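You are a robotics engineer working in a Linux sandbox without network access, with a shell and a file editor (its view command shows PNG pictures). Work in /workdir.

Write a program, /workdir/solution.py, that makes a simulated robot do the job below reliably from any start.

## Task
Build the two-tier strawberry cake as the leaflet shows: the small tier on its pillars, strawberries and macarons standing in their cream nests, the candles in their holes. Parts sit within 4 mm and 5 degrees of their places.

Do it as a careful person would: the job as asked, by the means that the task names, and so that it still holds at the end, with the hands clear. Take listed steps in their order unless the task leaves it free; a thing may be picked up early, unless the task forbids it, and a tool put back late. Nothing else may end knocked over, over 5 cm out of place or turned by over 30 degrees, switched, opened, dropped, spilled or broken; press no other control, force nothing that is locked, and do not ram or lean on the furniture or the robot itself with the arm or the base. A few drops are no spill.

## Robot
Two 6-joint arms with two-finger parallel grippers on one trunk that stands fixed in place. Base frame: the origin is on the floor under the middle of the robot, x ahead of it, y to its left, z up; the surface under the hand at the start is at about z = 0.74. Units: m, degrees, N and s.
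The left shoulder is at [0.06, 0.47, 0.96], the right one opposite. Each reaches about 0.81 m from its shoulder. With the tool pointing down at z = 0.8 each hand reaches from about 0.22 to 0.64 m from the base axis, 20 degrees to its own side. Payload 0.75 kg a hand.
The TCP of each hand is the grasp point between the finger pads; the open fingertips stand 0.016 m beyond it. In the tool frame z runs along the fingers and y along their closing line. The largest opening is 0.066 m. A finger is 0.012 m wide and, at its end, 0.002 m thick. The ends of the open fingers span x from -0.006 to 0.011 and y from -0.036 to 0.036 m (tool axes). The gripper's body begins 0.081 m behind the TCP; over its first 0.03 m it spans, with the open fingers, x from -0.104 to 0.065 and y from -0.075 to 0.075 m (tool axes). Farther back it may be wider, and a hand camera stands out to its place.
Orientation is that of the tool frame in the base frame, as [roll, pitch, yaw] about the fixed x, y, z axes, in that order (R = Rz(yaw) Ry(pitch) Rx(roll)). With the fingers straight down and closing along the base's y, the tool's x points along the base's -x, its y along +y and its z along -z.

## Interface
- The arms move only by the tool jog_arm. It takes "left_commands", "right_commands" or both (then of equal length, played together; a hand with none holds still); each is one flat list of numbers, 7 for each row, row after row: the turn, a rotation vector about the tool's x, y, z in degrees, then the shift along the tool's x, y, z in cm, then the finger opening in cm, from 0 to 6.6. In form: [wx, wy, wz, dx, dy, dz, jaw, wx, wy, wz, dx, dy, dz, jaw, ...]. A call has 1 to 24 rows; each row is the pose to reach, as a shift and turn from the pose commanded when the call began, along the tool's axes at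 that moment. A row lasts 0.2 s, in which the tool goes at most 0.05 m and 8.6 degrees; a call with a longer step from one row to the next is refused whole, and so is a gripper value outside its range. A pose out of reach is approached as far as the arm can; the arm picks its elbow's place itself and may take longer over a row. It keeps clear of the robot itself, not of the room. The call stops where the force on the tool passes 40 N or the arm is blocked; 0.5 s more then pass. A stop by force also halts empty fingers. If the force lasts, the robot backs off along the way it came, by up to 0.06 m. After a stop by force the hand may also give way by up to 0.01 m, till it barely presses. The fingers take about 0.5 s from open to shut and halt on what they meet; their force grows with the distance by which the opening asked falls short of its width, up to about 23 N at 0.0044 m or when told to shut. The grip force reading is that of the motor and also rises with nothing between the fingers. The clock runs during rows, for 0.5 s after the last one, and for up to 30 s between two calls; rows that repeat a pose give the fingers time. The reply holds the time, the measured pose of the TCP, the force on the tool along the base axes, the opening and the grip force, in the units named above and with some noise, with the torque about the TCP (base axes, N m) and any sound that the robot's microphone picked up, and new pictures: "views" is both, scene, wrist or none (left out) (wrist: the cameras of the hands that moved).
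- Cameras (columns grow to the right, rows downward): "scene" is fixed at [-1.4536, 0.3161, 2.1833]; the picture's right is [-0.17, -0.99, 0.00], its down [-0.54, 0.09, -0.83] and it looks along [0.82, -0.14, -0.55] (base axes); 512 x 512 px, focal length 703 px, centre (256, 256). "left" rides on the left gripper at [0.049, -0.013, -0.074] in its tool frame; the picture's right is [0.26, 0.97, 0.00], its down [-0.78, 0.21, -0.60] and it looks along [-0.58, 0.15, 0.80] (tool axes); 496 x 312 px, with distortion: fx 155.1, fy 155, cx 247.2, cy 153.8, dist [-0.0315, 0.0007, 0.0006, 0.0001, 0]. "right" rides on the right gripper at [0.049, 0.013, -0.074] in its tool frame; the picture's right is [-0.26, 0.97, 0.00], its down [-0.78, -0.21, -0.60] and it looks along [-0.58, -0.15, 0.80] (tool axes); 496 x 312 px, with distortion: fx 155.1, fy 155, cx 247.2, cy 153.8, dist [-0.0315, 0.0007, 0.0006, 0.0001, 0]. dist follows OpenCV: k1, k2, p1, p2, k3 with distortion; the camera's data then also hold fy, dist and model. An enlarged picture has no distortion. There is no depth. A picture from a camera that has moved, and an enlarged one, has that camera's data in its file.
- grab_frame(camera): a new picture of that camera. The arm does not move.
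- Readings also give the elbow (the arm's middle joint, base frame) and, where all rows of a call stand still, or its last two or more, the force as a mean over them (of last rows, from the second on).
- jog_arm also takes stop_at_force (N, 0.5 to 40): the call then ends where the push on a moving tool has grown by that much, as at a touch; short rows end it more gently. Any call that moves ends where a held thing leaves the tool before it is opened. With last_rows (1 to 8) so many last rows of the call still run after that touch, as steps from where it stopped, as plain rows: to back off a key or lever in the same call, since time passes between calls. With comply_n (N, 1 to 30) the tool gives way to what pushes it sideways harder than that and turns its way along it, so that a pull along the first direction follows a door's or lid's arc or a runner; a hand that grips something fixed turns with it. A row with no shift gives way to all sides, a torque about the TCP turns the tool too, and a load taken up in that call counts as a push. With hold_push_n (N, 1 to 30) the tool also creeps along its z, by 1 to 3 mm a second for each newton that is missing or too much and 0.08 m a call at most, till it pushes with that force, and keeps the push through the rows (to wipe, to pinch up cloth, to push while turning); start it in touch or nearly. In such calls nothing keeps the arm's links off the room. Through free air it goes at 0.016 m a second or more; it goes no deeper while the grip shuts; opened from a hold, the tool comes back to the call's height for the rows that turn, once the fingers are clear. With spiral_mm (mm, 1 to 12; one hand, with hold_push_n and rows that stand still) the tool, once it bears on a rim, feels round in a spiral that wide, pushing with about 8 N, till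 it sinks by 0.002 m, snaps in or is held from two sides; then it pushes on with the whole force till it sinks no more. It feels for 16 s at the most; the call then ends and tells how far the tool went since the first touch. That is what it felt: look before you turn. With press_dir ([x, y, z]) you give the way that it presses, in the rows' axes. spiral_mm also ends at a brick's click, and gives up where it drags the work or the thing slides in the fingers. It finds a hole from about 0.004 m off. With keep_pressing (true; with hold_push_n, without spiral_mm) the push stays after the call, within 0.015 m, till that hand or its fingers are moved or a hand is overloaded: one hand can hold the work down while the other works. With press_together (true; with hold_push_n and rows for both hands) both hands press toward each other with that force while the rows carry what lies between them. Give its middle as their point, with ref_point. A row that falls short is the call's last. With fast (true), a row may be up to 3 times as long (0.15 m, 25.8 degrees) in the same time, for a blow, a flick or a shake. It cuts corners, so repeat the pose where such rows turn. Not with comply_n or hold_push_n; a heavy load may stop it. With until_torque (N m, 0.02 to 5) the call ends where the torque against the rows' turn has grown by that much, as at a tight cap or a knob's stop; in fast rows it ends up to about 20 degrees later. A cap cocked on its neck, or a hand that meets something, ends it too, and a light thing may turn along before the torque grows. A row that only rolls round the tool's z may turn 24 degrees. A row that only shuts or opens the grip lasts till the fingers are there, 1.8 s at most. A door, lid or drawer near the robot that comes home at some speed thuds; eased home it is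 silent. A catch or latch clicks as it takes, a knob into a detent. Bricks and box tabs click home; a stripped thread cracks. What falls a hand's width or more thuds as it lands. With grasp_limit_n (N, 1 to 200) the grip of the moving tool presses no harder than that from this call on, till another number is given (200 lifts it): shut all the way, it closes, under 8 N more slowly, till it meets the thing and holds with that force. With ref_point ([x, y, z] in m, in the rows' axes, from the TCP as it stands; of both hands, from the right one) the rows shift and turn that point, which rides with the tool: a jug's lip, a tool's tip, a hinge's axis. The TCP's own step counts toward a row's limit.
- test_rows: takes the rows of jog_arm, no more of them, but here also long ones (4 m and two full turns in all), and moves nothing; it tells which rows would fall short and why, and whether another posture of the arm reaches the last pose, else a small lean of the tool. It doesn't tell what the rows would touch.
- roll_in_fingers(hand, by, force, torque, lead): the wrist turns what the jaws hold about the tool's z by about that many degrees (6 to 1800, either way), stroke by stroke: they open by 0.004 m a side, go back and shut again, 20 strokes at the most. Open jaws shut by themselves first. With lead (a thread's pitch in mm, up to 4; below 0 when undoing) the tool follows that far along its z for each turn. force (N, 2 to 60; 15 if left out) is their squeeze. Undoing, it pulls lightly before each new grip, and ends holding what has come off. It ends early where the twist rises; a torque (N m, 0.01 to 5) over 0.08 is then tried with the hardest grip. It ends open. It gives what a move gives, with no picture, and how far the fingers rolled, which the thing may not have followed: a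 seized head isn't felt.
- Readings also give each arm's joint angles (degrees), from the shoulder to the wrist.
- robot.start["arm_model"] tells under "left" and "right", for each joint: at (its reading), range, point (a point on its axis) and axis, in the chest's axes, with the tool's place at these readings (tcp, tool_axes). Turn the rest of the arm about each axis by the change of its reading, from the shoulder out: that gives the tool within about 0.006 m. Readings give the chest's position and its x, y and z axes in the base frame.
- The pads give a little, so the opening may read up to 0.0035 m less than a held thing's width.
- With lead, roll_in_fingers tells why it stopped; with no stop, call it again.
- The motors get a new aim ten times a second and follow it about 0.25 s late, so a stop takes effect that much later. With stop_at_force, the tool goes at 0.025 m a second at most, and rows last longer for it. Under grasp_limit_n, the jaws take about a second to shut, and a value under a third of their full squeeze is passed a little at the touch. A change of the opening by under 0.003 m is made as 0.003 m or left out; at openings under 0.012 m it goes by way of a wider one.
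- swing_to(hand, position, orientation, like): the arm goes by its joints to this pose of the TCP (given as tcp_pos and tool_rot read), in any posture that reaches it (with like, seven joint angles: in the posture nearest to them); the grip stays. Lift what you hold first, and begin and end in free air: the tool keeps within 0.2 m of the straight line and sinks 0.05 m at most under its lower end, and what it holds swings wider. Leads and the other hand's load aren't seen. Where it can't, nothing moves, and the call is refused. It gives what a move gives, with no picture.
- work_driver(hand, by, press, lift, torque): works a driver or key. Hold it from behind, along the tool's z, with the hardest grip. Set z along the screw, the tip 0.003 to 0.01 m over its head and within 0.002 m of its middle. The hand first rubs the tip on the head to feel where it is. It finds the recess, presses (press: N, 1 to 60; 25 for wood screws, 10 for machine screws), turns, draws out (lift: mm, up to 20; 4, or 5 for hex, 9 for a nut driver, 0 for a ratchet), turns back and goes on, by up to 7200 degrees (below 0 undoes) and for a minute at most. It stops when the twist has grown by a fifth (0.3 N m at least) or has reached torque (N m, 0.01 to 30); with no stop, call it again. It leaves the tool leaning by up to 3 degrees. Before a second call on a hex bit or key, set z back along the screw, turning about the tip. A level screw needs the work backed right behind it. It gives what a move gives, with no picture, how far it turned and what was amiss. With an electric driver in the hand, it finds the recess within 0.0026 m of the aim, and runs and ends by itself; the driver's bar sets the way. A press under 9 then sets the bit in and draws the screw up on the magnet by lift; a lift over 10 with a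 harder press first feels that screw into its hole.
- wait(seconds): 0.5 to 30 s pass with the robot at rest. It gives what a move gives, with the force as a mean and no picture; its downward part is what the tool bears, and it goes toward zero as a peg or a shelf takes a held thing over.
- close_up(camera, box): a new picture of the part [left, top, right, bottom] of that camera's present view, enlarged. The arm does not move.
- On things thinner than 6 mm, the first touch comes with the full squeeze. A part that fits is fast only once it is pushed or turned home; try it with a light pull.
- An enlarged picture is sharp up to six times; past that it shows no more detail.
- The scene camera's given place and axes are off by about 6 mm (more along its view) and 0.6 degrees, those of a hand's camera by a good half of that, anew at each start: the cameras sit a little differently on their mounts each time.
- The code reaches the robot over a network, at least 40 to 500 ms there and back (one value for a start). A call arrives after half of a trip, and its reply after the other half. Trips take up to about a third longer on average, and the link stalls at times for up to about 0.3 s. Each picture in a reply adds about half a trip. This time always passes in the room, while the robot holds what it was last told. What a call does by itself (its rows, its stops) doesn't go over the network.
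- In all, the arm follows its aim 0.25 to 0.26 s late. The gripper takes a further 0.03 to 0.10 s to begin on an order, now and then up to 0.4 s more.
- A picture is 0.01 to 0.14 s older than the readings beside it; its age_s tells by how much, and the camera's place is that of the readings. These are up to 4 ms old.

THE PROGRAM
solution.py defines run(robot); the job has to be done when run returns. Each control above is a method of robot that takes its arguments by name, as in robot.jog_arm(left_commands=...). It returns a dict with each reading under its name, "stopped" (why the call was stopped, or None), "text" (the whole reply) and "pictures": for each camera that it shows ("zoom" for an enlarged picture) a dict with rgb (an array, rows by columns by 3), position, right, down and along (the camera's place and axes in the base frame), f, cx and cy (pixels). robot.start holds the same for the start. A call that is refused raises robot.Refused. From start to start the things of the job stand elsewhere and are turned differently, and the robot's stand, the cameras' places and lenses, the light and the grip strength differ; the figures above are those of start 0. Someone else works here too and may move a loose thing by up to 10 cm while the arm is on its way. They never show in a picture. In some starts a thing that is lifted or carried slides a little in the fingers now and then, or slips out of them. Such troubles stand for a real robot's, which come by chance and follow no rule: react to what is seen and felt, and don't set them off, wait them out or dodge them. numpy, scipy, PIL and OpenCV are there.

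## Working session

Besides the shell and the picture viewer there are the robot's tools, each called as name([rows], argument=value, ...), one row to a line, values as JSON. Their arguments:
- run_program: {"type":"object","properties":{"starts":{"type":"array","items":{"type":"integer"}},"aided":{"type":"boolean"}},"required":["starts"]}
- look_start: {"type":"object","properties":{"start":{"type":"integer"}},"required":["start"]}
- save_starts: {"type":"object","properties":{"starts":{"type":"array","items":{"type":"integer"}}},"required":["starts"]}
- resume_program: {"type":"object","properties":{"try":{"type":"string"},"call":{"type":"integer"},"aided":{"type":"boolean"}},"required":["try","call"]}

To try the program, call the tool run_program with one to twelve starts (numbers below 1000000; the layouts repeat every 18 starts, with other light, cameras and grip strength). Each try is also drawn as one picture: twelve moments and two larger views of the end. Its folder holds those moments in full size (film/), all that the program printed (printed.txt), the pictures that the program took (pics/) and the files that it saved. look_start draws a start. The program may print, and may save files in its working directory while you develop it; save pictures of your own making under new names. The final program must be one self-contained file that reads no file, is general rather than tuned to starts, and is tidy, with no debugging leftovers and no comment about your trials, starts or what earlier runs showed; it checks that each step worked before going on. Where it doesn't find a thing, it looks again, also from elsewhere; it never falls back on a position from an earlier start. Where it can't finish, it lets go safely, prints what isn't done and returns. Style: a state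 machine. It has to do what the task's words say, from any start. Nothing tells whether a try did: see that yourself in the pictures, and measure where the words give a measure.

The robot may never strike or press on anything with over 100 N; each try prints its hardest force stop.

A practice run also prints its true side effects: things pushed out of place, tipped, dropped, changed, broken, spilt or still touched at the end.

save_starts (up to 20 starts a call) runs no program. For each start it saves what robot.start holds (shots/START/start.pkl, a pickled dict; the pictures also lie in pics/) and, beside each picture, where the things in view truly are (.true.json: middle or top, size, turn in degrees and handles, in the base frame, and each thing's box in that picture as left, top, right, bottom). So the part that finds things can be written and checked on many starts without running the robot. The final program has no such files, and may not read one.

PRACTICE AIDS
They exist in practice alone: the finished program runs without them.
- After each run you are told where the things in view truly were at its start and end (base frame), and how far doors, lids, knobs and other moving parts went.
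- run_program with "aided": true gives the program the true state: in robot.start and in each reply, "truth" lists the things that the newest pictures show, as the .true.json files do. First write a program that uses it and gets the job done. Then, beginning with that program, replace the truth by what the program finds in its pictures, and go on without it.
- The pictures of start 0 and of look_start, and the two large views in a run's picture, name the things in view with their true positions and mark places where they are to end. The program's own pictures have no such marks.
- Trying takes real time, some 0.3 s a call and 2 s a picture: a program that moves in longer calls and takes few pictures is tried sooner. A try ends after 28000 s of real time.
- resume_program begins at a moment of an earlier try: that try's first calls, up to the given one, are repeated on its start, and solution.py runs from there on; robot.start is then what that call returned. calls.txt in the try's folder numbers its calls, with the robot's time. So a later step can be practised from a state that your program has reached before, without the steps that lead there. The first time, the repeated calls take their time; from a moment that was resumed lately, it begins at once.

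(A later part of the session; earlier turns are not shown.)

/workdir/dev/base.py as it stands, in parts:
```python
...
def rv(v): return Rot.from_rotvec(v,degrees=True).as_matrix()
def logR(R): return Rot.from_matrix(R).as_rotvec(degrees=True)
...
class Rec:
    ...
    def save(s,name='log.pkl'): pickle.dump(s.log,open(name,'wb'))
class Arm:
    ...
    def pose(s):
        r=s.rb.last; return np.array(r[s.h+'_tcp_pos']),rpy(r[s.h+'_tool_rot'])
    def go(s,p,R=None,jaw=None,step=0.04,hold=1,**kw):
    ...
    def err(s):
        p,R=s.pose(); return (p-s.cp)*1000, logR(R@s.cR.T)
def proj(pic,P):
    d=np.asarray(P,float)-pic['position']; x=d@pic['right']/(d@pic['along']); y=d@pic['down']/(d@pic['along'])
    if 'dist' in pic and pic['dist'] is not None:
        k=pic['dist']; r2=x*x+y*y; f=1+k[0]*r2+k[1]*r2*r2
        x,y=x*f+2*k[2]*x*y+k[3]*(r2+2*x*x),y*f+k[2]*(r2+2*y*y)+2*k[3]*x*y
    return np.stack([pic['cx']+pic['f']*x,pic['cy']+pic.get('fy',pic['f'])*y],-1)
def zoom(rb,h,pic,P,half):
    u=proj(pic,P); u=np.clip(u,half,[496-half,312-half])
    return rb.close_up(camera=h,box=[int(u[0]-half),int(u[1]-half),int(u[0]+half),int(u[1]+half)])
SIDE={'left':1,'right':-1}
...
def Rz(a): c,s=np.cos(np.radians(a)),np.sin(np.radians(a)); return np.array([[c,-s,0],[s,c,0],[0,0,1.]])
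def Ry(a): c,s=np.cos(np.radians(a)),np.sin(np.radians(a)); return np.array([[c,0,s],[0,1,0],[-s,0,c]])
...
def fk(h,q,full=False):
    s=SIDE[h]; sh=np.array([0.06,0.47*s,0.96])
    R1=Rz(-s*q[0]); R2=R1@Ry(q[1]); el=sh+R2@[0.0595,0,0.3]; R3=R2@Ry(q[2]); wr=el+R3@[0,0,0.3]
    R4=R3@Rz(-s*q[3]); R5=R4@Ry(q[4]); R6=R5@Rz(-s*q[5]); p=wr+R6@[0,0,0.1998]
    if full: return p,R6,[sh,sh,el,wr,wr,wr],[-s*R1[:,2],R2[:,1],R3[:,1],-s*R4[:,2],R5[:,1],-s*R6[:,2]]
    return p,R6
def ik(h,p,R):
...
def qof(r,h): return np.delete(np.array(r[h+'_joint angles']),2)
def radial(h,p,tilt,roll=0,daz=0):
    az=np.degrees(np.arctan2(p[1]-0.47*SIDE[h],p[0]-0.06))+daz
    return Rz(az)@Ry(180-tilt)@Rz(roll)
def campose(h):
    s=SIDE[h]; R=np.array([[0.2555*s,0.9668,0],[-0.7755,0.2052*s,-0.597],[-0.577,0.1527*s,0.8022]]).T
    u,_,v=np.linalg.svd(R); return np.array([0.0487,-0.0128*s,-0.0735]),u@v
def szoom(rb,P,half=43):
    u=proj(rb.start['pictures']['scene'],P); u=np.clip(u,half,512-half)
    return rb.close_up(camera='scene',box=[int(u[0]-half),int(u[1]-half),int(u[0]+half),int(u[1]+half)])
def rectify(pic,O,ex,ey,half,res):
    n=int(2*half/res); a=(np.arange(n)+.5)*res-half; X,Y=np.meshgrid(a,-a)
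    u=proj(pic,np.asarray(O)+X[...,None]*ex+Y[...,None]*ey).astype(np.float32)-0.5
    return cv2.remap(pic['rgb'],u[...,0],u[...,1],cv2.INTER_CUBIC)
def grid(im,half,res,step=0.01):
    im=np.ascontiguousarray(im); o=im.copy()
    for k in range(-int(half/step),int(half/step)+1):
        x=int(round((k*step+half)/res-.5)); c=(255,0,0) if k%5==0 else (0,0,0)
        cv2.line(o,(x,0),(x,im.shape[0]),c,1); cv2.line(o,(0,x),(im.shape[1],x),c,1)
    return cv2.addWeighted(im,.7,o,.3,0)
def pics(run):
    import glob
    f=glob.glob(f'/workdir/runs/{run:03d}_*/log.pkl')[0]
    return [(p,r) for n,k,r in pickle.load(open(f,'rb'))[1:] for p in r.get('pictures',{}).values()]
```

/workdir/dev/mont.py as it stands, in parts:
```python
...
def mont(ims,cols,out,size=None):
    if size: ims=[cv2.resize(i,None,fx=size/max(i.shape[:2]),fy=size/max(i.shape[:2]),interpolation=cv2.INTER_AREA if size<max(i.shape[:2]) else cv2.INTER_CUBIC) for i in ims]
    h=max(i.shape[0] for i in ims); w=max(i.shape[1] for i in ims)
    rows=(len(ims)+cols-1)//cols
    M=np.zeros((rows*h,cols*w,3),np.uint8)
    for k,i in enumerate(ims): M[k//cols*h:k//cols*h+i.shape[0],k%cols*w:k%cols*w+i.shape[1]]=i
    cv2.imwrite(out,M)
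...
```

```bash
cd /workdir; cat >> dev/base.py <<'E'
def eul(R): return [float(x) for x in Rot.from_matrix(R).as_euler('xyz',degrees=True)]
def swing(A,p,R,q=None):
    if q is None:
        q0=qof(A.rb.last,A.h); qs=ik(A.h,p,R); q=min(qs,key=lambda q:np.abs(q-q0).sum())
    t=A.rb.last['time_s']
    r=A.rb.swing_to(hand=A.h,position=[float(x) for x in p],orientation=eul(R),like=[float(x) for x in np.insert(q,2,0)])
    A.cp,A.cR=np.array(p,float),R
    print('swing',q,qof(r,A.h)-q,A.err()[0],round(r['time_s']-t,1),r['stopped'])
    return r
E
cat > solution.py <<'E'
import sys,os,time
sys.path.insert(0,'/workdir/dev')
from base import *
def run(robot):
    rb=Rec(robot); L=Arm(rb,'left'); R=Arm(rb,'right')
    sc=robot.start['pictures']['scene']
    p=np.array([0.42,0.05,1.12]); az=np.degrees(np.arctan2(p[1]-sc['position'][1],p[0]-sc['position'][0]))
    for roll,jaw in ((0,6.6),(0,2.0),(90,2.0),(90,6.6)):
        r=swing(L,p,Rz(az)@Ry(180)@Rz(roll)); L.go(p,jaw=jaw,hold=4); szoom(rb,p+[0,0,0.09],43)
    print(r['text'])
    p=np.array([0.50,0.10,1.2])
    r=swing(L,p,Rz(az-90)@Ry(90)); szoom(rb,p+[0,0.09,0],43)
    r=swing(L,p,Rz(az)@Ry(90)); szoom(rb,p,43)
    szoom(rb,[0.62,-0.33,0.8],43)
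    rb.save(); print('ok\n'*3)
E
```

```text
(no output)
```

run_program(starts=[17], aided=true)

```text
start 17: the program crashed; ended at 0 s after 0 calls; force stops 0; side effects: none; picture: runs/007_start17/film.png
truly, at the start (base frame, m): large cake tier middle [0.525, -0.039, 0.781], turned -174.0 degrees; small cake tier middle [0.391, -0.41, 0.774], turned 159.0 degrees; cake pillar middle [0.651, -0.289, 0.798], turned -101.0 degrees; cake pillar middle [0.641, -0.34, 0.798], turned -101.0 degrees; cake pillar middle [0.631, -0.391, 0.798], turned -101.0 degrees; cake pillar middle [0.621, -0.442, 0.798], turned -101.0 degrees; birthday candle middle [0.602, -0.265, 0.788], turned -101.0 degrees; birthday candle middle [0.594, -0.31, 0.788], turned -101.0 degrees; birthday candle middle [0.585, -0.355, 0.788], turned -101.0 degrees; birthday candle middle [0.576, -0.4, 0.788], turned -101.0 degrees; birthday candle middle [0.567, -0.446, 0.788], turned -101.0 degrees; hulled strawberry middle [0.297, 0.306, 0.759], turned 103.0 degrees; hulled strawberry middle [0.344, -0.081, 0.759], turned 137.0 degrees; hulled strawberry middle [0.278, 0.176, 0.759], turned 74.0 degrees; hulled strawberry middle [0.503, 0.166, 0.767], turned -142.0 degrees; pistachio macaron middle [0.609, 0.314, 0.764], turned -16.0 degrees
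truly, at the end (base frame, m): large cake tier middle [0.525, -0.039, 0.781], turned -174.0 degrees; small cake tier middle [0.391, -0.41, 0.774], turned 159.0 degrees; cake pillar middle [0.651, -0.289, 0.798], turned -101.0 degrees; cake pillar middle [0.641, -0.34, 0.798], turned -101.0 degrees; cake pillar middle [0.631, -0.391, 0.798], turned -101.0 degrees; cake pillar middle [0.621, -0.442, 0.798], turned -101.0 degrees; birthday candle middle [0.602, -0.265, 0.788], turned -101.0 degrees; birthday candle middle [0.594, -0.31, 0.788], turned -101.0 degrees; birthday candle middle [0.585, -0.355, 0.788], turned -101.0 degrees; birthday candle middle [0.576, -0.4, 0.788], turned -101.0 degrees; birthday candle middle [0.567, -0.446, 0.788], turned -101.0 degrees; hulled strawberry middle [0.297, 0.306, 0.759], turned 103.0 degrees; hulled strawberry middle [0.344, -0.081, 0.759], turned 137.0 degrees; hulled strawberry middle [0.278, 0.176, 0.759], turned 74.0 degrees; hulled strawberry middle [0.503, 0.166, 0.767], turned -142.0 degrees; pistachio macaron middle [0.609, 0.314, 0.764], turned -16.0 degrees
Traceback (most recent call last):
  File "solution.py", line 9, in run
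    r=swing(L,p,Rz(az)@Ry(180)@Rz(roll)); L.go(p,jaw=jaw,hold=4); szoom(rb,p+[0,0,0.09],43)
  File "/workdir/dev/base.py", line 101, in swing
    q0=qof(A.rb.last,A.h); qs=ik(A.h,p,R); q=min(qs,key=lambda q:np.abs(q-q0).sum())
                                             ~~~^^^^^^^^^^^^^^^^^^^^^^^^^^^^^^^^^^^^
ValueError: min() iterable argument is empty
```

```bash
cd /workdir; python3 - <<'E'
import sys; sys.path.insert(0,'dev')
from base import *; from mont import mont
P=pics(7); o=[]
for p,r in P[:5]:
    pass
import glob
log=pickle.load(open(glob.glob('runs/007*/log.pkl')[0],'rb'))
for n,k,r in log[1:]:
    if 'left_tcp_pos' in r: last=r
    if n=='close_up':
        p=r['pictures']['zoom']; t=np.array(last['left_tcp_pos']); 
        ex=p['right']; ey=np.array([0,0,1.]); O=t+np.array([0,0,0.1]) if len(o)<4 else t+np.array([0,0.1,0]) if len(o)==4 else t
        o.append(grid(rectify(p,O,ex,ey,0.15,0.0006),0.15,0.0006)[...,::-1])
mont(o[:6],3,'dev/m.png')
E
```

```text
Traceback (most recent call last):
  File "<stdin>", line 3, in <module>
  File "/workdir/dev/base.py", line 96, in pics
    f=glob.glob(f'/workdir/runs/{run:03d}_*/log.pkl')[0]
      ~~~~~~~~~~~~~~~~~~~~~~~~~~~~~~~~~~~~~~~~~~~~~~~^^^
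IndexError: list index out of range
```

View /workdir/dev/m.png

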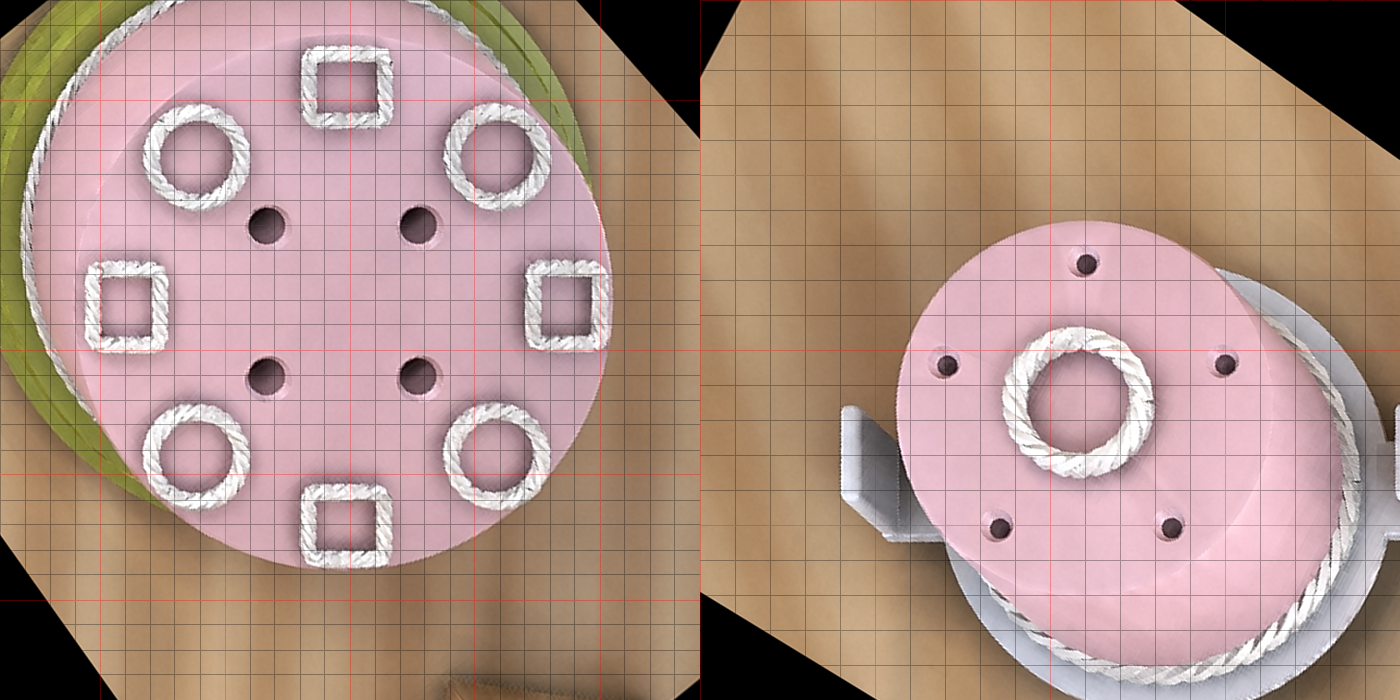

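```bash
cd /workdir; sed -i 's/p=np.array(\[0.42,0.05,1.12\])/p=np.array([0.32,0.15,1.05])/; s/p=np.array(\[0.50,0.10,1.2\])/p=np.array([0.40,0.0,1.15])/; s/Rz(az)@Ry(90)); szoom(rb,p,43)/Rz(az-30)@Ry(90)); szoom(rb,p,43)/' solution.py
cat > dev/t.py <<'E'
import sys; sys.path.insert(0,'dev')
from base import *; from mont import mont
o=[]
import glob
log=pickle.load(open(glob.glob('runs/008*/log.pkl')[0],'rb'))
for n,k,r in log[1:]:
    if 'left_tcp_pos' in r: last=r
    if n=='close_up':
        p=r['pictures']['zoom']; t=np.array(last['left_tcp_pos']); 
        ex=p['right']; ey=np.array([0,0,1.]); O=t+np.array([0,0,0.1]) if len(o)<4 else t+np.array([0,0.1,0]) if len(o)==4 else t
        o.append(grid(rectify(p,O,ex,ey,0.15,0.0006),0.15,0.0006)[...,::-1])
mont(o[:6],3,'dev/m.png')
E
```

```text
(no output)
```

run_program(starts=[17], aided=true)

```text
start 17: the program crashed; ended at 21 s after 15 calls; force stops 0; side effects: none; picture: runs/008_start17/film.png
truly, at the start (base frame, m): large cake tier middle [0.525, -0.039, 0.781], turned -174.0 degrees; small cake tier middle [0.391, -0.41, 0.774], turned 159.0 degrees; cake pillar middle [0.651, -0.289, 0.798], turned -101.0 degrees; cake pillar middle [0.641, -0.34, 0.798], turned -101.0 degrees; cake pillar middle [0.631, -0.391, 0.798], turned -101.0 degrees; cake pillar middle [0.621, -0.442, 0.798], turned -101.0 degrees; birthday candle middle [0.602, -0.265, 0.788], turned -101.0 degrees; birthday candle middle [0.594, -0.31, 0.788], turned -101.0 degrees; birthday candle middle [0.585, -0.355, 0.788], turned -101.0 degrees; birthday candle middle [0.576, -0.4, 0.788], turned -101.0 degrees; birthday candle middle [0.567, -0.446, 0.788], turned -101.0 degrees; hulled strawberry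 middle [0.297, 0.306, 0.759], turned 103.0 degrees; hulled strawberry middle [0.344, -0.081, 0.759], turned 137.0 degrees; hulled strawberry middle [0.278, 0.176, 0.759], turned 74.0 degrees; hulled strawberry middle [0.503, 0.166, 0.767], turned -142.0 degrees; pistachio macaron middle [0.609, 0.314, 0.764], turned -16.0 degrees
truly, at the end (base frame, m): large cake tier middle [0.525, -0.039, 0.781], turned -174.0 degrees; small cake tier middle [0.391, -0.41, 0.774], turned 159.0 degrees; cake pillar middle [0.651, -0.289, 0.798], turned -101.0 degrees; cake pillar middle [0.641, -0.34, 0.798], turned -101.0 degrees; cake pillar middle [0.631, -0.391, 0.798], turned -101.0 degrees; cake pillar middle [0.621, -0.442, 0.798], turned -101.0 degrees; birthday candle middle [0.602, -0.265, 0.788], turned -101.0 degrees; birthday candle middle [0.594, -0.31, 0.788], turned -101.0 degrees; birthday candle middle [0.585, -0.355, 0.788], turned -101.0 degrees; birthday candle middle [0.576, -0.4, 0.788], turned -101.0 degrees; birthday candle middle [0.567, -0.446, 0.788], turned -101.0 degrees; hulled strawberry middle [0.297, 0.306, 0.759], turned 103.0 degrees; hulled strawberry middle [0.344, -0.081, 0.759], turned 137.0 degrees; hulled strawberry middle [0.278, 0.176, 0.759], turned 74.0 degrees; hulled strawberry middle [0.503, 0.166, 0.767], turned -142.0 degrees; pistachio macaron middle [0.609, 0.314, 0.764], turned -16.0 degrees
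[  0.9  -3.5 -11.5] 1.2 None
swing [50.9061 10.3355 78.644  -0.     91.0205 42.5216] [ 0.1939  1.3645  0.256   0.1    -0.2205  0.3784] [ -0.1  -2.4 -11.5] 1.7 None
swing [ 50.9061  10.3355  78.644   -0.      91.0205 -47.4784] [0.0939 1.2645 0.456  0.     0.0795 0.3784] [ -0.7  -0.8 -11.7] 2.9 None
swing [ 50.9061  10.3355  78.644   -0.      91.0205 -47.4784] [0.0939 1.2645 0.456  0.     0.0795 0.1784] [ -0.5  -0.5 -11.4] 1.7 None
time_s: 13.5
left_tcp_pos: [0.3195, 0.1495, 1.0386]
left_tool_rot: [-178.7, -1.2, 81.8]
left_ft_force: [2.1, -3.7, 0.0]
left_torque: [0.03, 0.09, 0.05]
left_gripper_width: 0.0195
left_grip_force: 0.0
left_joint angles: [51.0, 11.6, 0.0, 79.1, 0.0, 91.1, -47.3]
left_elbow: [0.135, 0.378, 1.2421]
right_tcp_pos: [0.345, -0.2363, 1.0828]
right_tool_rot: [-179.2, -0.9, -179.8]
right_ft_force: [0.0, 0.4, -0.6]
right_torque: [-0.01, -0.11, -0.02]
right_gripper_width: 0.0659
right_grip_force: 0.1
right_joint angles: [39.4, 2.8, 0.0, 82.3, 0.0, 96.2, 39.1]
right_elbow: [0.1169, -0.423, 1.2569]
chest position: [0.0001, 0.0, 0.9599]
chest axes: [[1.0, 0.0, 0.0], [0.0, 1.0, 0.0], [0.0, 0.0, 1.0]]
solution.py:12: UserWarning: Gimbal lock detected. Setting third angle to zero since it is not possible to uniquely determine all angles.
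  r=swing(L,p,Rz(az-90)@Ry(90)); szoom(rb,p+[0,0.09,0],43)
swing [  36.4187   21.7065   81.1438   96.7538   62.7272 -104.4905] [ 0.2813  0.2935  0.1562 -0.7538 -0.2272  0.1905] [-1.7 -2.3 -6.9] 3.7 None
solution.py:13: UserWarning: Gimbal lock detected. Setting third angle to zero since it is not possible to uniquely determine all angles.
  r=swing(L,p,Rz(az-30)@Ry(90)); szoom(rb,p,43)
Traceback (most recent call last):
  File "solution.py", line 13, in run
    r=swing(L,p,Rz(az-30)@Ry(90)); szoom(rb,p,43)
  File "/workdir/dev/base.py", line 103, in swing
    r=A.rb.swing_to(hand=A.h,position=[float(x) for x in p],orientation=eul(R),like=[float(x) for x in np.insert(q,2,0)])
  File "/workdir/dev/base.py", line 16, in f
    r=getattr(s.r,n)(**k); s.log.append((n,k,r))
Refused: it found no way there; nothing moved
```

```bash
cd /workdir; python3 dev/t.py
```

```text
Traceback (most recent call last):
  File "/workdir/dev/t.py", line 5, in <module>
    log=pickle.load(open(glob.glob('runs/008*/log.pkl')[0],'rb'))
                         ~~~~~~~~~~~~~~~~~~~~~~~~~~~~~~^^^
IndexError: list index out of range
```

```bash
cd /workdir; cat >> dev/base.py <<'E'
def loadpic(f):
    import json
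    p={k:(np.array(v) if isinstance(v,list) else v) for k,v in json.load(open(f[:-4]+'.json')).items()}; p['rgb']=cv2.imread(f)[...,::-1].copy(); return p
E
cat > dev/t.py <<'E'
import sys; sys.path.insert(0,'dev')
from base import *; from mont import mont
o=[]
import glob
for f in sorted(glob.glob('runs/008*/pics/*zoom.png')):
        p=loadpic(f); t=np.array([0.32,0.149,1.039]) if len(o)<4 else np.array([0.398,-0.002,1.143])
        ex=p['right']; ey=np.array([0,0,1.]); O=t+np.array([0,0,0.1]) if len(o)<4 else t+np.array([0,0.1,0]) if len(o)==4 else t
        o.append(grid(rectify(p,O,ex,ey,0.15,0.0006),0.15,0.0006)[...,::-1])
mont(o[:6],3,'dev/m.png')
E
python3 dev/t.py
```

```text
(no output)
```

View /workdir/dev/m.png

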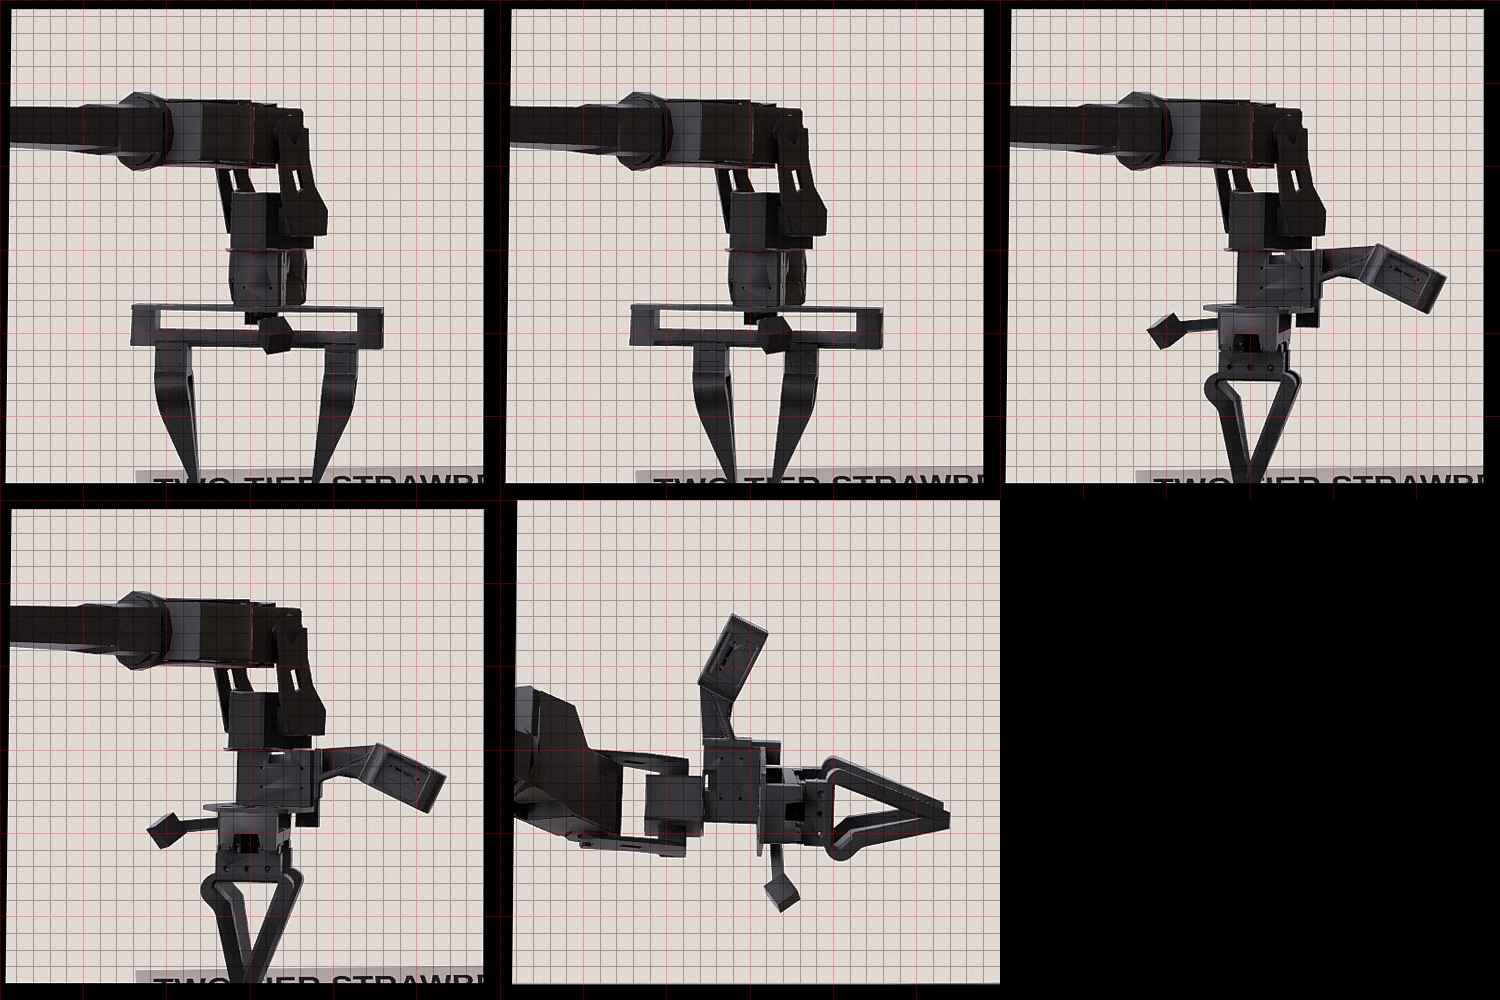

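```bash
cd /workdir; cat >> dev/base.py <<'E'
def jgo(A,q,hold=1,jaw=None,**kw):
    if jaw is not None: A.jaw=jaw
    if not hasattr(A,'q'): A.q=qof(A.rb.last,A.h)
    q0=A.q; n=1
    while True:
        P=[fk(A.h,q0+(q-q0)*i/n) for i in range(n+1)]
        if all(np.linalg.norm(a[0]-b[0])<0.045 and np.linalg.norm(logR(a[1].T@b[1]))<8 for a,b in zip(P,P[1:])) and np.abs(q-q0).max()/n<10: break
        n+=1
    P=P[1:]+[P[-1]]*hold
    while P:
        rows=[]; part,P=P[:24],P[24:]
        for p,R in part: rows+=[*logR(A.cR.T@R),*(A.cR.T@(p-A.cp)*100),A.jaw]
        r=A.rb.jog_arm(**{A.h+'_commands':[float(x) for x in rows]},**kw); A.cp,A.cR=part[-1]
        if r['stopped'] or 'out of reach' in r['text']: print('STOP',r['stopped'],[l for l in r['text'].split('\n') if 'reach' in l])
    A.q=q; return r
def ik1(h,p,R):
    qs=[q for q in ik(h,p,R) if q[4]>12 and q[2]>30 and q[1]<66 and abs(q[5])<168 and abs(q[3])<168]
    return qs[0] if qs else None
def campic(h,p,R):
    c,Rc=campose(h); M=R@Rc
    return dict(position=p+R@c,right=M[:,0],down=M[:,1],along=M[:,2],f=155.1,fy=155.,cx=247.2,cy=153.8,dist=[-0.0315,0.0007,0.0006,0.0001,0])
def zoomon(rb,h,pic,P,pad=4):
    u=proj(pic,P); lo=np.maximum(u.min(0)-pad,0); hi=np.minimum(u.max(0)+pad,[496,312])
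    return rb.close_up(camera=h,box=[int(lo[0]),int(lo[1]),int(hi[0]),int(hi[1])])
def truth(r,name): return [t for t in r['truth'] if name in t['name']]
E
cat > solution.py <<'E'
import sys,os,time
sys.path.insert(0,'/workdir/dev')
from base import *
def run(robot):
    rb=Rec(robot); L=Arm(rb,'left'); R=Arm(rb,'right')
    C=np.array(truth(robot.start,'large')[0]['centre']); C[2]=0.815
    rng=np.random.default_rng(1); ring=C+0.11*np.array([[np.cos(a),np.sin(a),0] for a in np.arange(12)*np.pi/6])
    park=np.array([0,-20,100,0,80,0.])
    jgo(R,park); 
    for A in (L,R):
        n=0
        while n<45:
            p=C+[rng.uniform(-.25,.08),SIDE[A.h]*rng.uniform(-.1,.25),rng.uniform(.1,.25)]
            Rt=radial(A.h,p,rng.uniform(-10,55),rng.uniform(-170,170) if n%2 else rng.uniform(-40,40),rng.uniform(-50,50)); q=ik1(A.h,p,Rt)
            if q is None: continue
            pic=campic(A.h,p,Rt); u=proj(pic,C); v=pic['position']-C
            if v@pic['along']>0 or not(140<u[0]<356 and 40<u[1]<150) or v[2]/np.linalg.norm(v)<0.6: continue
            q0=getattr(A,'q',qof(rb.last,A.h)); path=[fk(A.h,q0+(q-q0)*t) for t in np.linspace(0,1,20)]
            if min(min((a+b@x)[2] for x in ([0,0,.016],[-.11,0,-.09],[0.065,0,-.08],[0,.075,-.07],[0,-.075,-.07])) for a,b in path)<0.88 or max(a[0] for a,b in path)>0.64: continue
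            r=jgo(A,q,hold=2); n+=1
            zoomon(rb,A.h,campic(A.h,*A.pose()),ring,10)
        jgo(A,np.r_[A.q[0],-10,90,A.q[3:]]); jgo(A,park)
    rb.save(); print('ok\n'*3)
E
```

```text
(no output)
```

run_program(starts=[12,2,7], aided=true)

```text
start 12: the program ran to its end; ended at 373 s after 197 calls; force stops 0; side effects: none; picture: runs/009_start12/film.png
truly, at the start (base frame, m): large cake tier middle [0.493, -0.005, 0.781], turned -89.0 degrees; small cake tier middle [0.364, -0.268, 0.774], turned 158.0 degrees; cake pillar middle [0.635, -0.244, 0.798], turned -97.0 degrees; cake pillar middle [0.629, -0.295, 0.798], turned -97.0 degrees; cake pillar middle [0.622, -0.347, 0.798], turned -97.0 degrees; cake pillar middle [0.616, -0.398, 0.798], turned -97.0 degrees; birthday candle middle [0.585, -0.223, 0.788], turned -97.0 degrees; birthday candle middle [0.58, -0.269, 0.788], turned -97.0 degrees; birthday candle middle [0.574, -0.314, 0.788], turned -97.0 degrees; birthday candle middle [0.568, -0.36, 0.788], turned -97.0 degrees; birthday candle middle [0.562, -0.406, 0.788], turned -97.0 degrees; hulled strawberry middle [0.671, 0.133, 0.759], turned 89.0 degrees; hulled strawberry middle [0.397, 0.384, 0.767], turned 81.0 degrees; hulled strawberry middle [0.662, 0.19, 0.759], turned 171.0 degrees; hulled strawberry middle [0.539, 0.168, 0.759], turned 166.0 degrees; hulled strawberry middle [0.707, 0.364, 0.759], turned 68.0 degrees
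truly, at the end (base frame, m): large cake tier middle [0.493, -0.005, 0.781], turned -89.0 degrees; small cake tier middle [0.364, -0.268, 0.774], turned 158.0 degrees; cake pillar middle [0.635, -0.244, 0.798], turned -97.0 degrees; cake pillar middle [0.629, -0.295, 0.798], turned -97.0 degrees; cake pillar middle [0.622, -0.347, 0.798], turned -97.0 degrees; cake pillar middle [0.616, -0.398, 0.798], turned -97.0 degrees; birthday candle middle [0.585, -0.223, 0.788], turned -97.0 degrees; birthday candle middle [0.58, -0.269, 0.788], turned -97.0 degrees; birthday candle middle [0.574, -0.314, 0.788], turned -97.0 degrees; birthday candle middle [0.568, -0.36, 0.788], turned -97.0 degrees; birthday candle middle [0.562, -0.406, 0.788], turned -97.0 degrees; hulled strawberry middle [0.671, 0.133, 0.759], turned 89.0 degrees; hulled strawberry middle [0.397, 0.384, 0.767], turned 81.0 degrees; hulled strawberry middle [0.662, 0.19, 0.759], turned 171.0 degrees; hulled strawberry middle [0.539, 0.168, 0.759], turned 166.0 degrees; hulled strawberry middle [0.707, 0.364, 0.759], turned 68.0 degrees
ok
ok
ok

start 2: the program ran to its end; ended at 404 s after 203 calls; force stops 0; side effects: none; picture: runs/009_start2/film.png
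truly, at the start (base frame, m): large cake tier middle [0.551, 0.06, 0.781], turned -89.0 degrees; small cake tier middle [0.417, -0.315, 0.774], turned 168.0 degrees; cake pillar middle [0.634, -0.161, 0.798], turned -94.0 degrees; cake pillar middle [0.63, -0.212, 0.798], turned -94.0 degrees; cake pillar middle [0.626, -0.264, 0.798], turned -94.0 degrees; cake pillar middle [0.622, -0.316, 0.798], turned -94.0 degrees; birthday candle middle [0.583, -0.143, 0.788], turned -94.0 degrees; birthday candle middle [0.58, -0.188, 0.788], turned -94.0 degrees; birthday candle middle [0.576, -0.234, 0.788], turned -94.0 degrees; birthday candle middle [0.572, -0.28, 0.788], turned -94.0 degrees; birthday candle middle [0.569, -0.326, 0.788], turned -94.0 degrees; hulled strawberry middle [0.658, 0.256, 0.759], turned 38.0 degrees; hulled strawberry middle [0.343, 0.127, 0.759], turned 118.0 degrees; hulled strawberry middle [0.354, -0.05, 0.759], turned 96.0 degrees; hulled strawberry middle [0.556, 0.498, 0.759], turned -2.0 degrees; hulled strawberry middle [0.436, 0.298, 0.767], turned 118.0 degrees
truly, at the end (base frame, m): large cake tier middle [0.551, 0.06, 0.781], turned -89.0 degrees; small cake tier middle [0.417, -0.315, 0.774], turned 168.0 degrees; cake pillar middle [0.634, -0.161, 0.798], turned -94.0 degrees; cake pillar middle [0.63, -0.212, 0.798], turned -94.0 degrees; cake pillar middle [0.626, -0.264, 0.798], turned -94.0 degrees; cake pillar middle [0.622, -0.316, 0.798], turned -94.0 degrees; birthday candle middle [0.583, -0.143, 0.788], turned -94.0 degrees; birthday candle middle [0.58, -0.188, 0.788], turned -94.0 degrees; birthday candle middle [0.576, -0.234, 0.788], turned -94.0 degrees; birthday candle middle [0.572, -0.28, 0.788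], turned -94.0 degrees; birthday candle middle [0.569, -0.326, 0.788], turned -94.0 degrees; hulled strawberry middle [0.658, 0.256, 0.759], turned 38.0 degrees; hulled strawberry middle [0.343, 0.127, 0.759], turned 118.0 degrees; hulled strawberry middle [0.354, -0.05, 0.759], turned 96.0 degrees; hulled strawberry middle [0.556, 0.498, 0.759], turned -2.0 degrees; hulled strawberry middle [0.436, 0.298, 0.767], turned 118.0 degrees
ok
ok
ok

start 7: the program ran to its end; ended at 433 s after 196 calls; force stops 0; side effects: none; picture: runs/009_start7/film.png
truly, at the start (base frame, m): large cake tier middle [0.461, 0.056, 0.781], turned -172.0 degrees; small cake tier middle [0.347, -0.235, 0.774], turned -48.0 degrees; cake pillar middle [0.634, -0.187, 0.798], turned -78.0 degrees; cake pillar middle [0.644, -0.238, 0.798], turned -78.0 degrees; cake pillar middle [0.655, -0.289, 0.798], turned -78.0 degrees; cake pillar middle [0.665, -0.339, 0.798], turned -78.0 degrees; birthday candle middle [0.58, -0.183, 0.788], turned -78.0 degrees; birthday candle middle [0.589, -0.229, 0.788], turned -78.0 degrees; birthday candle middle [0.598, -0.274, 0.788], turned -78.0 degrees; birthday candle middle [0.608, -0.319, 0.788], turned -78.0 degrees; birthday candle middle [0.617, -0.364, 0.788], turned -78.0 degrees; hulled strawberry middle [0.397, 0.512, 0.759], turned 148.0 degrees; hulled strawberry middle [0.655, 0.288, 0.759], turned -41.0 degrees; hulled strawberry middle [0.757, 0.385, 0.759], turned -62.0 degrees; hulled strawberry middle [0.29, 0.346, 0.759], turned 141.0 degrees; hulled strawberry middle [0.454, 0.408, 0.767], turned -158.0 degrees
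truly, at the end (base frame, m): large cake tier middle [0.461, 0.056, 0.781], turned -172.0 degrees; small cake tier middle [0.347, -0.235, 0.774], turned -48.0 degrees; cake pillar middle [0.634, -0.187, 0.798], turned -78.0 degrees; cake pillar middle [0.644, -0.238, 0.798], turned -78.0 degrees; cake pillar middle [0.655, -0.289, 0.798], turned -78.0 degrees; cake pillar middle [0.665, -0.339, 0.798], turned -78.0 degrees; birthday candle middle [0.58, -0.183, 0.788], turned -78.0 degrees; birthday candle middle [0.589, -0.229, 0.788], turned -78.0 degrees; birthday candle middle [0.598, -0.274, 0.788], turned -78.0 degrees; birthday candle middle [0.608, -0.319, 0.788], turned -78.0 degrees; birthday candle middle [0.617, -0.364, 0.788], turned -78.0 degrees; hulled strawberry middle [0.397, 0.512, 0.759], turned 148.0 degrees; hulled strawberry middle [0.655, 0.288, 0.759], turned -41.0 degrees; hulled strawberry middle [0.757, 0.385, 0.759], turned -62.0 degrees; hulled strawberry middle [0.29, 0.346, 0.759], turned 141.0 degrees; hulled strawberry middle [0.454, 0.408, 0.767], turned -158.0 degrees
ok
ok
ok
```

```bash
cd /workdir; cat > dev/t.py <<'E'
import sys; sys.path.insert(0,'dev')
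from base import *; from mont import mont
o=[]
for s in (12,2,7):
    log=pickle.load(open(f'runs/009_start{s}/log.pkl','rb'))
    Z=[(r['pictures']['zoom'],k) for n,k,r in log if n=='close_up']
    for i in (3,60):
        p,k=Z[i]; im=p['rgb'].astype(np.float32); R,G,B=im[...,0],im[...,1],im[...,2]
        m=(R+B-2*G)/(R+G+B+10)
        o.append(p['rgb'][...,::-1]); o.append(cv2.cvtColor(np.clip(m*800+80,0,255).astype(np.uint8),cv2.COLOR_GRAY2BGR))
        print(k,p['f'],p['cx'],p['cy'])
mont(o,4,'dev/m.png',380)
E
python3 dev/t.py
```

```text
{'camera': 'left', 'box': [140, 0, 320, 170]} 270.5 280.2 282.9
{'camera': 'right', 'box': [79, 64, 262, 215]} 304.2 407.2 186.1
{'camera': 'left', 'box': [103, 18, 232, 146]} 354.3 439.9 329.4
{'camera': 'right', 'box': [191, 26, 297, 126]} 465.6 257.9 394.9
{'camera': 'left', 'box': [135, 21, 270, 149]} 360.2 357.0 322.6
{'camera': 'right', 'box': [245, 0, 378, 139]} 324.6 104.8 342.5
```

View /workdir/dev/m.png

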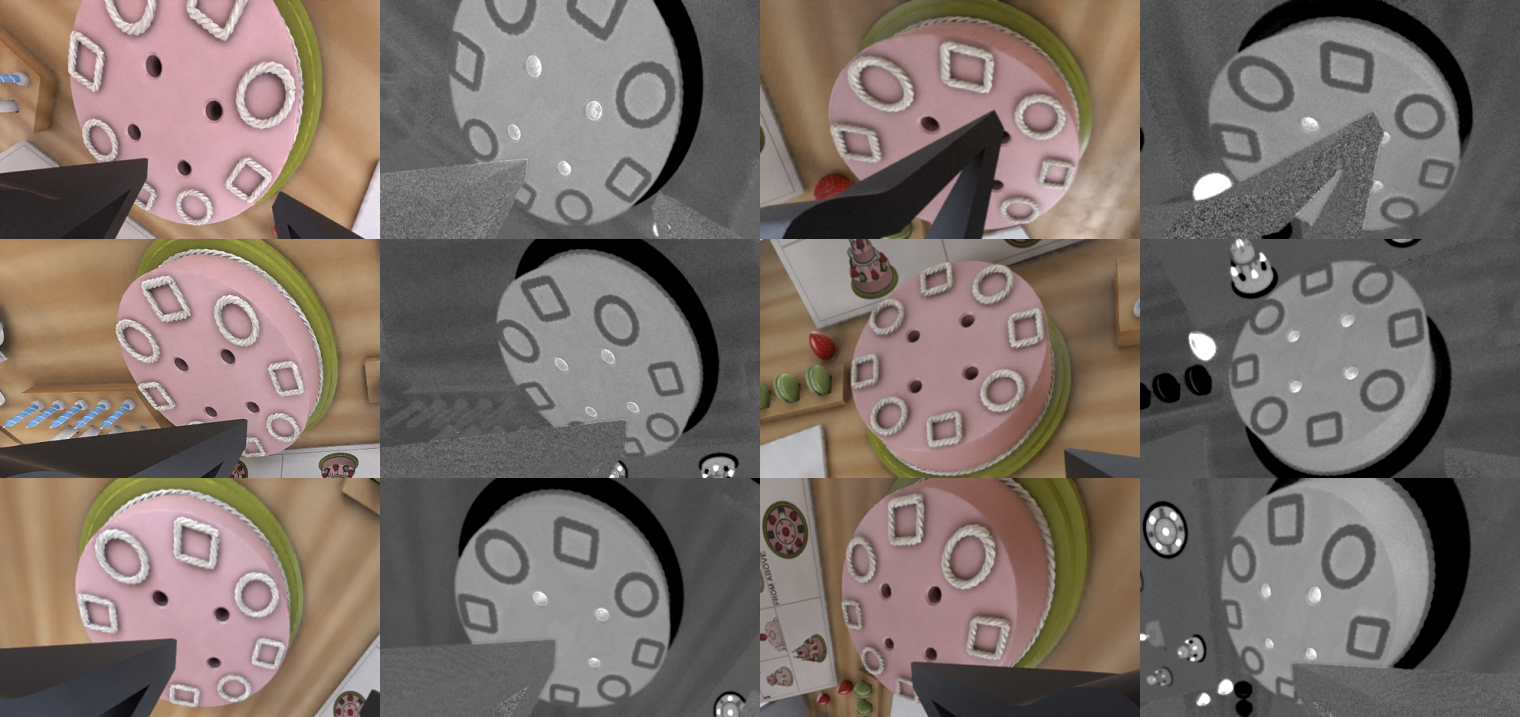

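```bash
cd /workdir; cat > dev/fit.py <<'E'
import sys; sys.path.insert(0,'/workdir/dev')
from base import *
from scipy.optimize import least_squares
def unit(v): return v/np.linalg.norm(v,axis=-1,keepdims=True)
class Pic:
    def __init__(s,p):
        s.p=p; s.f=p['f']; s.c=np.array([p['cx'],p['cy']]); s.t=np.array(p['position']); M=np.stack([p['right'],p['down'],p['along']],1); u,_,v=np.linalg.svd(M); s.R=u@v
        im=cv2.GaussianBlur(p['rgb'].astype(np.float32),(0,0),0.7); R,G,B=im[...,0],im[...,1],im[...,2]; S=R+G+B
        s.ch={'m':(R+B-2*G)/(S+10),'v':S/765*.5,'b':(B-R)/(S+10)}; s.V=S/3; s.h,s.w=S.shape
    def proj(s,X,t=None,R=None):
        d=(X-(s.t if t is None else t))@(s.R if R is None else R); return s.c+s.f*d[...,:2]/d[...,2:]
    def samp(s,im,u): u=(u-0.5).astype(np.float32); return cv2.remap(im,u[...,0],u[...,1],cv2.INTER_LINEAR,borderMode=cv2.BORDER_CONSTANT,borderValue=float('nan'))
def circ(n): a=(np.arange(n)+.5)*2*np.pi/n; return np.stack([np.cos(a),np.sin(a),0*a],1)
Z=np.array([0,0,1.])
G0=dict(rc=0.0849,rr=0.018,rt=0.0035,rz=0.003,sc=0.088,sa=0.0132,sb=0.0152,R=0.107,hc=0.0424,hr=0.0075,hz=-0.002,bz=-0.070,br=0.13,st=0.0035,Rz=-0.0005)
def model(g,C,sel=None):
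    # cake frame, origin top centre; returns X, outward dir N, kind
    X=[];N=[];K=[]
    def tube(c,t,r,k):
        n=unit(np.cross(t,c-C))
        for s in (1,-1): X.append(c+s*r*n); N.append(s*n); K.append(np.full(len(c),k))
    for k in range(4):
        Q=Rz(45+90*k); e=circ(24); tube(Q@[g['rc'],0,g['rz']]+g['rr']*e,np.cross(Z,e),g['rt'],0)
        X.append(Q@[g['hc'],0,g['hz']]+g['hr']*e); N.append(e); K.append(np.full(24,2))
        Q=Rz(90*k); l=np.linspace(-.65,.65,6)[:,None]
        for s in (1,-1):
            tube((np.array([g['sc']+s*g['sa'],0,g['rz']])+l*[0,g['sb'],0])@Q.T,Q[:,1]+0*l,g['st'],1)
            tube((np.array([g['sc'],s*g['sb'],g['rz']])+l*[g['sa'],0,0])@Q.T,Q[:,0]+0*l,g['st'],1)
    e=circ(120); X.append(e*g['R']+Z*g['Rz']); N.append(e); K.append(np.full(120,3))
    X.append(e*g['br']+Z*g['bz']); N.append(e); K.append(np.full(120,4))
    return np.vstack(X),np.vstack(N),np.concatenate(K)
def measure(P,t,R,g,rng):
    X,N,K=model(g,t); u=P.proj(X,t,R)
    T=np.where((K>=2)[:,None],np.cross(Z,N),np.cross(N,X-t)); tt=unit(P.proj(X+1e-4*unit(T),t,R)-u); n=np.stack([tt[:,1],-tt[:,0]],1)
    n*=np.sign(((P.proj(X+1e-4*N,t,R)-u)*n).sum(1))[:,None]
    facing=((t-X)*N).sum(1)
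    ok=((X-t)@R[:,2]>0.03)&np.where(K==3,facing<-0.005,True)
    # board edge hidden by the cake
    v=t-X; s=np.clip(-(X[:,:2]*v[:,:2]).sum(1)/(v[:,:2]**2).sum(1),0,(0-X[:,2])/v[:,2]); ok&=~((K==4)&(np.linalg.norm(X[:,:2]+s[:,None]*v[:,:2],axis=1)<0.114))
    ok&=~((K==4)&(facing>-0.0))
    k=np.arange(-rng-3,rng+3.01,.5); U=u[:,None]+k[None,:,None]*n[:,None]
    pm=P.samp(P.ch['m'],U); pv=P.samp(P.ch['v'],U); V=P.samp(P.V,U)
    prof=np.where((K==2)[:,None],pv,np.where((K==3)[:,None],-pm,pm))
    ker=np.array([-1,-2,-3,-3,-2,0,2,3,3,2,1.])/11; gr=np.stack([prof[:,i:i+len(k)-10] for i in range(11)],-1)@ker; gr=np.nan_to_num(gr)
    gr[(V[:,:-10]<55)&(V[:,10:]<55)]=0
    i=np.clip(np.argmax(gr*(1-0.3*np.abs(k[5:-5])/(rng+1)),1),1,gr.shape[1]-2); a=np.arange(len(i)); g0,g1,g2=gr[a,i-1],gr[a,i],gr[a,i+1]
    ok&=(g1>0.025)&(g1>=g0)&(g1>=g2); d=k[5:-5][i]+.5*.5*(g0-g2)/np.minimum(g0-2*g1+g2,-1e-9)
    vmin=np.minimum(V[a,i],V[a,i+10]); ok&=np.where(K==2,(pm[a,i+10]>0.08)&(pm[a,i]>0.08),vmin>np.where(K==4,45,70))
    return dict(i=np.nonzero(ok)[0],u=(u+d[:,None]*n)[ok],n=n[ok],K=K[ok])
def resid(P,t,R,g,m):
    X=model(g,t)[0][m['i']]; return ((P.proj(X,t,R)-m['u'])*m['n']).sum(1)
def refine(P,t,R,g,ranges=(10,6,4,3,2)):
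    for rng in ranges:
        m=measure(P,t,R,g,rng); X=model(g,t)[0][m['i']]
        if len(X)<80: return None
        f=lambda x:((P.proj(X,rv(x[3:])@t+x[:3]/1000,rv(x[3:])@R)-m['u'])*m['n']).sum(1)
        s=least_squares(lambda x:np.r_[f(x),x*.1],np.zeros(6),loss='cauchy',f_scale=rng/5); x=s.x
        t,R=rv(x[3:])@t+x[:3]/1000,rv(x[3:])@R
    return t,R,m,np.median(np.abs(s.fun))
def coarse(P,t,R,g):
    res=0.002; a=np.arange(-0.2,0.2001,res); X,Y=np.meshgrid(a,a); U=P.proj(np.stack([X,Y,0*X],-1),t,R)
    m=np.clip(np.nan_to_num(P.samp(P.ch['m'],U),nan=0.07),0,0.14)-0.07; m[~(P.samp(P.V,U)>60)]=0; m[(np.stack([X,Y,0*X],-1)-t)@R[:,2]<0.02]=0
    best=(-1e9,)
    for yaw in range(-9,10,3):
      for sc in (0.92,1,1.08):
        T=np.zeros((131,131),np.float32); px=lambda p:tuple(np.round((np.asarray(p)[:2]*sc/res+65)*16).astype(int))
        cv2.circle(T,px([0,0]),int(0.116*sc/res*16),-1,-1,8,4); cv2.circle(T,px([0,0]),int(0.107*sc/res*16),.3,-1,8,4)
        for k in range(4):
            cv2.circle(T,px(Rz(yaw+45+90*k)@[g['rc'],0,0]),int(g['rr']*sc/res*16),-2,3,8,4)
            cv2.polylines(T,[np.array([px(Rz(yaw+90*k)@[g['sc']+i*g['sa'],j*g['sb'],0]) for i,j in((1,1),(1,-1),(-1,-1),(-1,1))])],True,-2,3,8,4)
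        c=cv2.matchTemplate(m.astype(np.float32),T,cv2.TM_CCORR)/sc**2; _,v,_,l=cv2.minMaxLoc(c)
        if v>best[0]: best=(v,yaw,sc,a[l[0]+65],a[l[1]+65])
    _,yaw,sc,x,y=best
    return Rz(-yaw)@(t-[x,y,0])/sc,Rz(-yaw)@R
if __name__=='__main__':
    out=[]
    for s in (12,2,7):
        log=pickle.load(open(f'runs/009_start{s}/log.pkl','rb')); tr=truth(log[0][2],'large')[0]; C=np.array(tr['centre']); C[2]=0.815; Q=Rz(tr['yaw'])
        for n,k,r in log:
            if n=='jog_arm': last=r; h='left' if 'left_commands' in k else 'right'
            if n!='close_up': continue
            P=Pic(r['pictures']['zoom']); t,R=coarse(P,Q.T@(P.t-C),Q.T@P.R,G0); o=refine(P,t,R,G0)
            if o is None: print('fail'); continue
            t,R,m,e=o; out.append(dict(s=s,h=h,p=r['pictures']['zoom'],t=t,R=R,C=C,Q=Q,last=last,e=e,n=len(m['i'])))
            if len(out)%12==0: print(s,h,len(m['i']),round(e,2),np.round((Q@t+C-P.t)*1000,1),np.round(logR(Q@R@P.R.T),2))
    pickle.dump(out,open('dev/cal0.pkl','wb')); print(np.percentile([o['e'] for o in out],[10,50,90,97,100]),np.percentile([o['n'] for o in out],[0,3,10,50]))
E
time python3 dev/fit.py
```

```text
fail
12 left 271 0.29 [-2.8 -3.7 -1.6] [ 1.25 -2.19  0.41]
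12 left 277 0.22 [-3.  -4.5 -2.3] [ 1.53 -2.2   1.4 ]
fail
12 left 315 0.19 [-2.2 -5.3  1.4] [ 2.96 -1.58  0.82]
fail
12 right 234 0.14 [ 0.9 -2.  -5.3] [ 0.07  2.23 -1.4 ]
fail
12 right 246 0.14 [ 2.3 -2.1  0.5] [-1.22  1.67 -1.92]
fail
12 right 209 0.17 [ 5.1 -2.5  0.9] [-1.02  1.78 -1.96]
fail
fail
2 left 273 0.5 [-4.2  2.  -3.4] [-2.52  0.57 -3.94]
2 left 276 0.38 [ 2.2  0.2 -1.5] [-1.37 -2.84 -1.71]
2 left 235 0.41 [-6.2  3.9 -4. ] [-0.17  0.68 -3.88]
2 left 239 0.4 [-2.1  2.3 -3.6] [-1.59 -0.21 -3.67]
2 right 229 0.14 [2.2 3.6 1.7] [0.01 0.11 0.34]
fail
2 right 204 0.2 [-1.8  3.1 -1.5] [0.14 0.31 0.59]
2 right 193 0.31 [-3.4  1.5 -2.1] [ 0.3  -0.76  0.28]
fail
fail
fail
2 right 232 0.16 [1.1 4.8 2.3] [ 0.32 -0.2   0.29]
fail
7 left 254 0.16 [ -4.2 -11.2 -11.3] [ 2.41 -1.09 -2.68]
fail
7 left 222 0.19 [ 5.8 -6.7 -5. ] [ 1.35 -2.62 -2.66]
7 left 198 0.2 [ 7.6 -3.7 -1.2] [ 1.28 -2.44 -2.23]
fail
fail
fail
fail
fail
fail
7 right 236 0.54 [0.9 0.3 5.6] [ 2.08  2.55 -1.32]
fail
7 right 219 0.26 [-1.5 -0.6  4.2] [ 1.95  2.36 -0.71]
fail
7 right 240 0.16 [12.9 -7.  -0.5] [ 0.27  2.88 -1.74]
fail
[0.1523 0.2176 0.4096 0.4936 0.5359] [133.   155.41 177.7  235.  ]
real	0m21.974s
user	0m21.487s
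sys	0m0.535s
```

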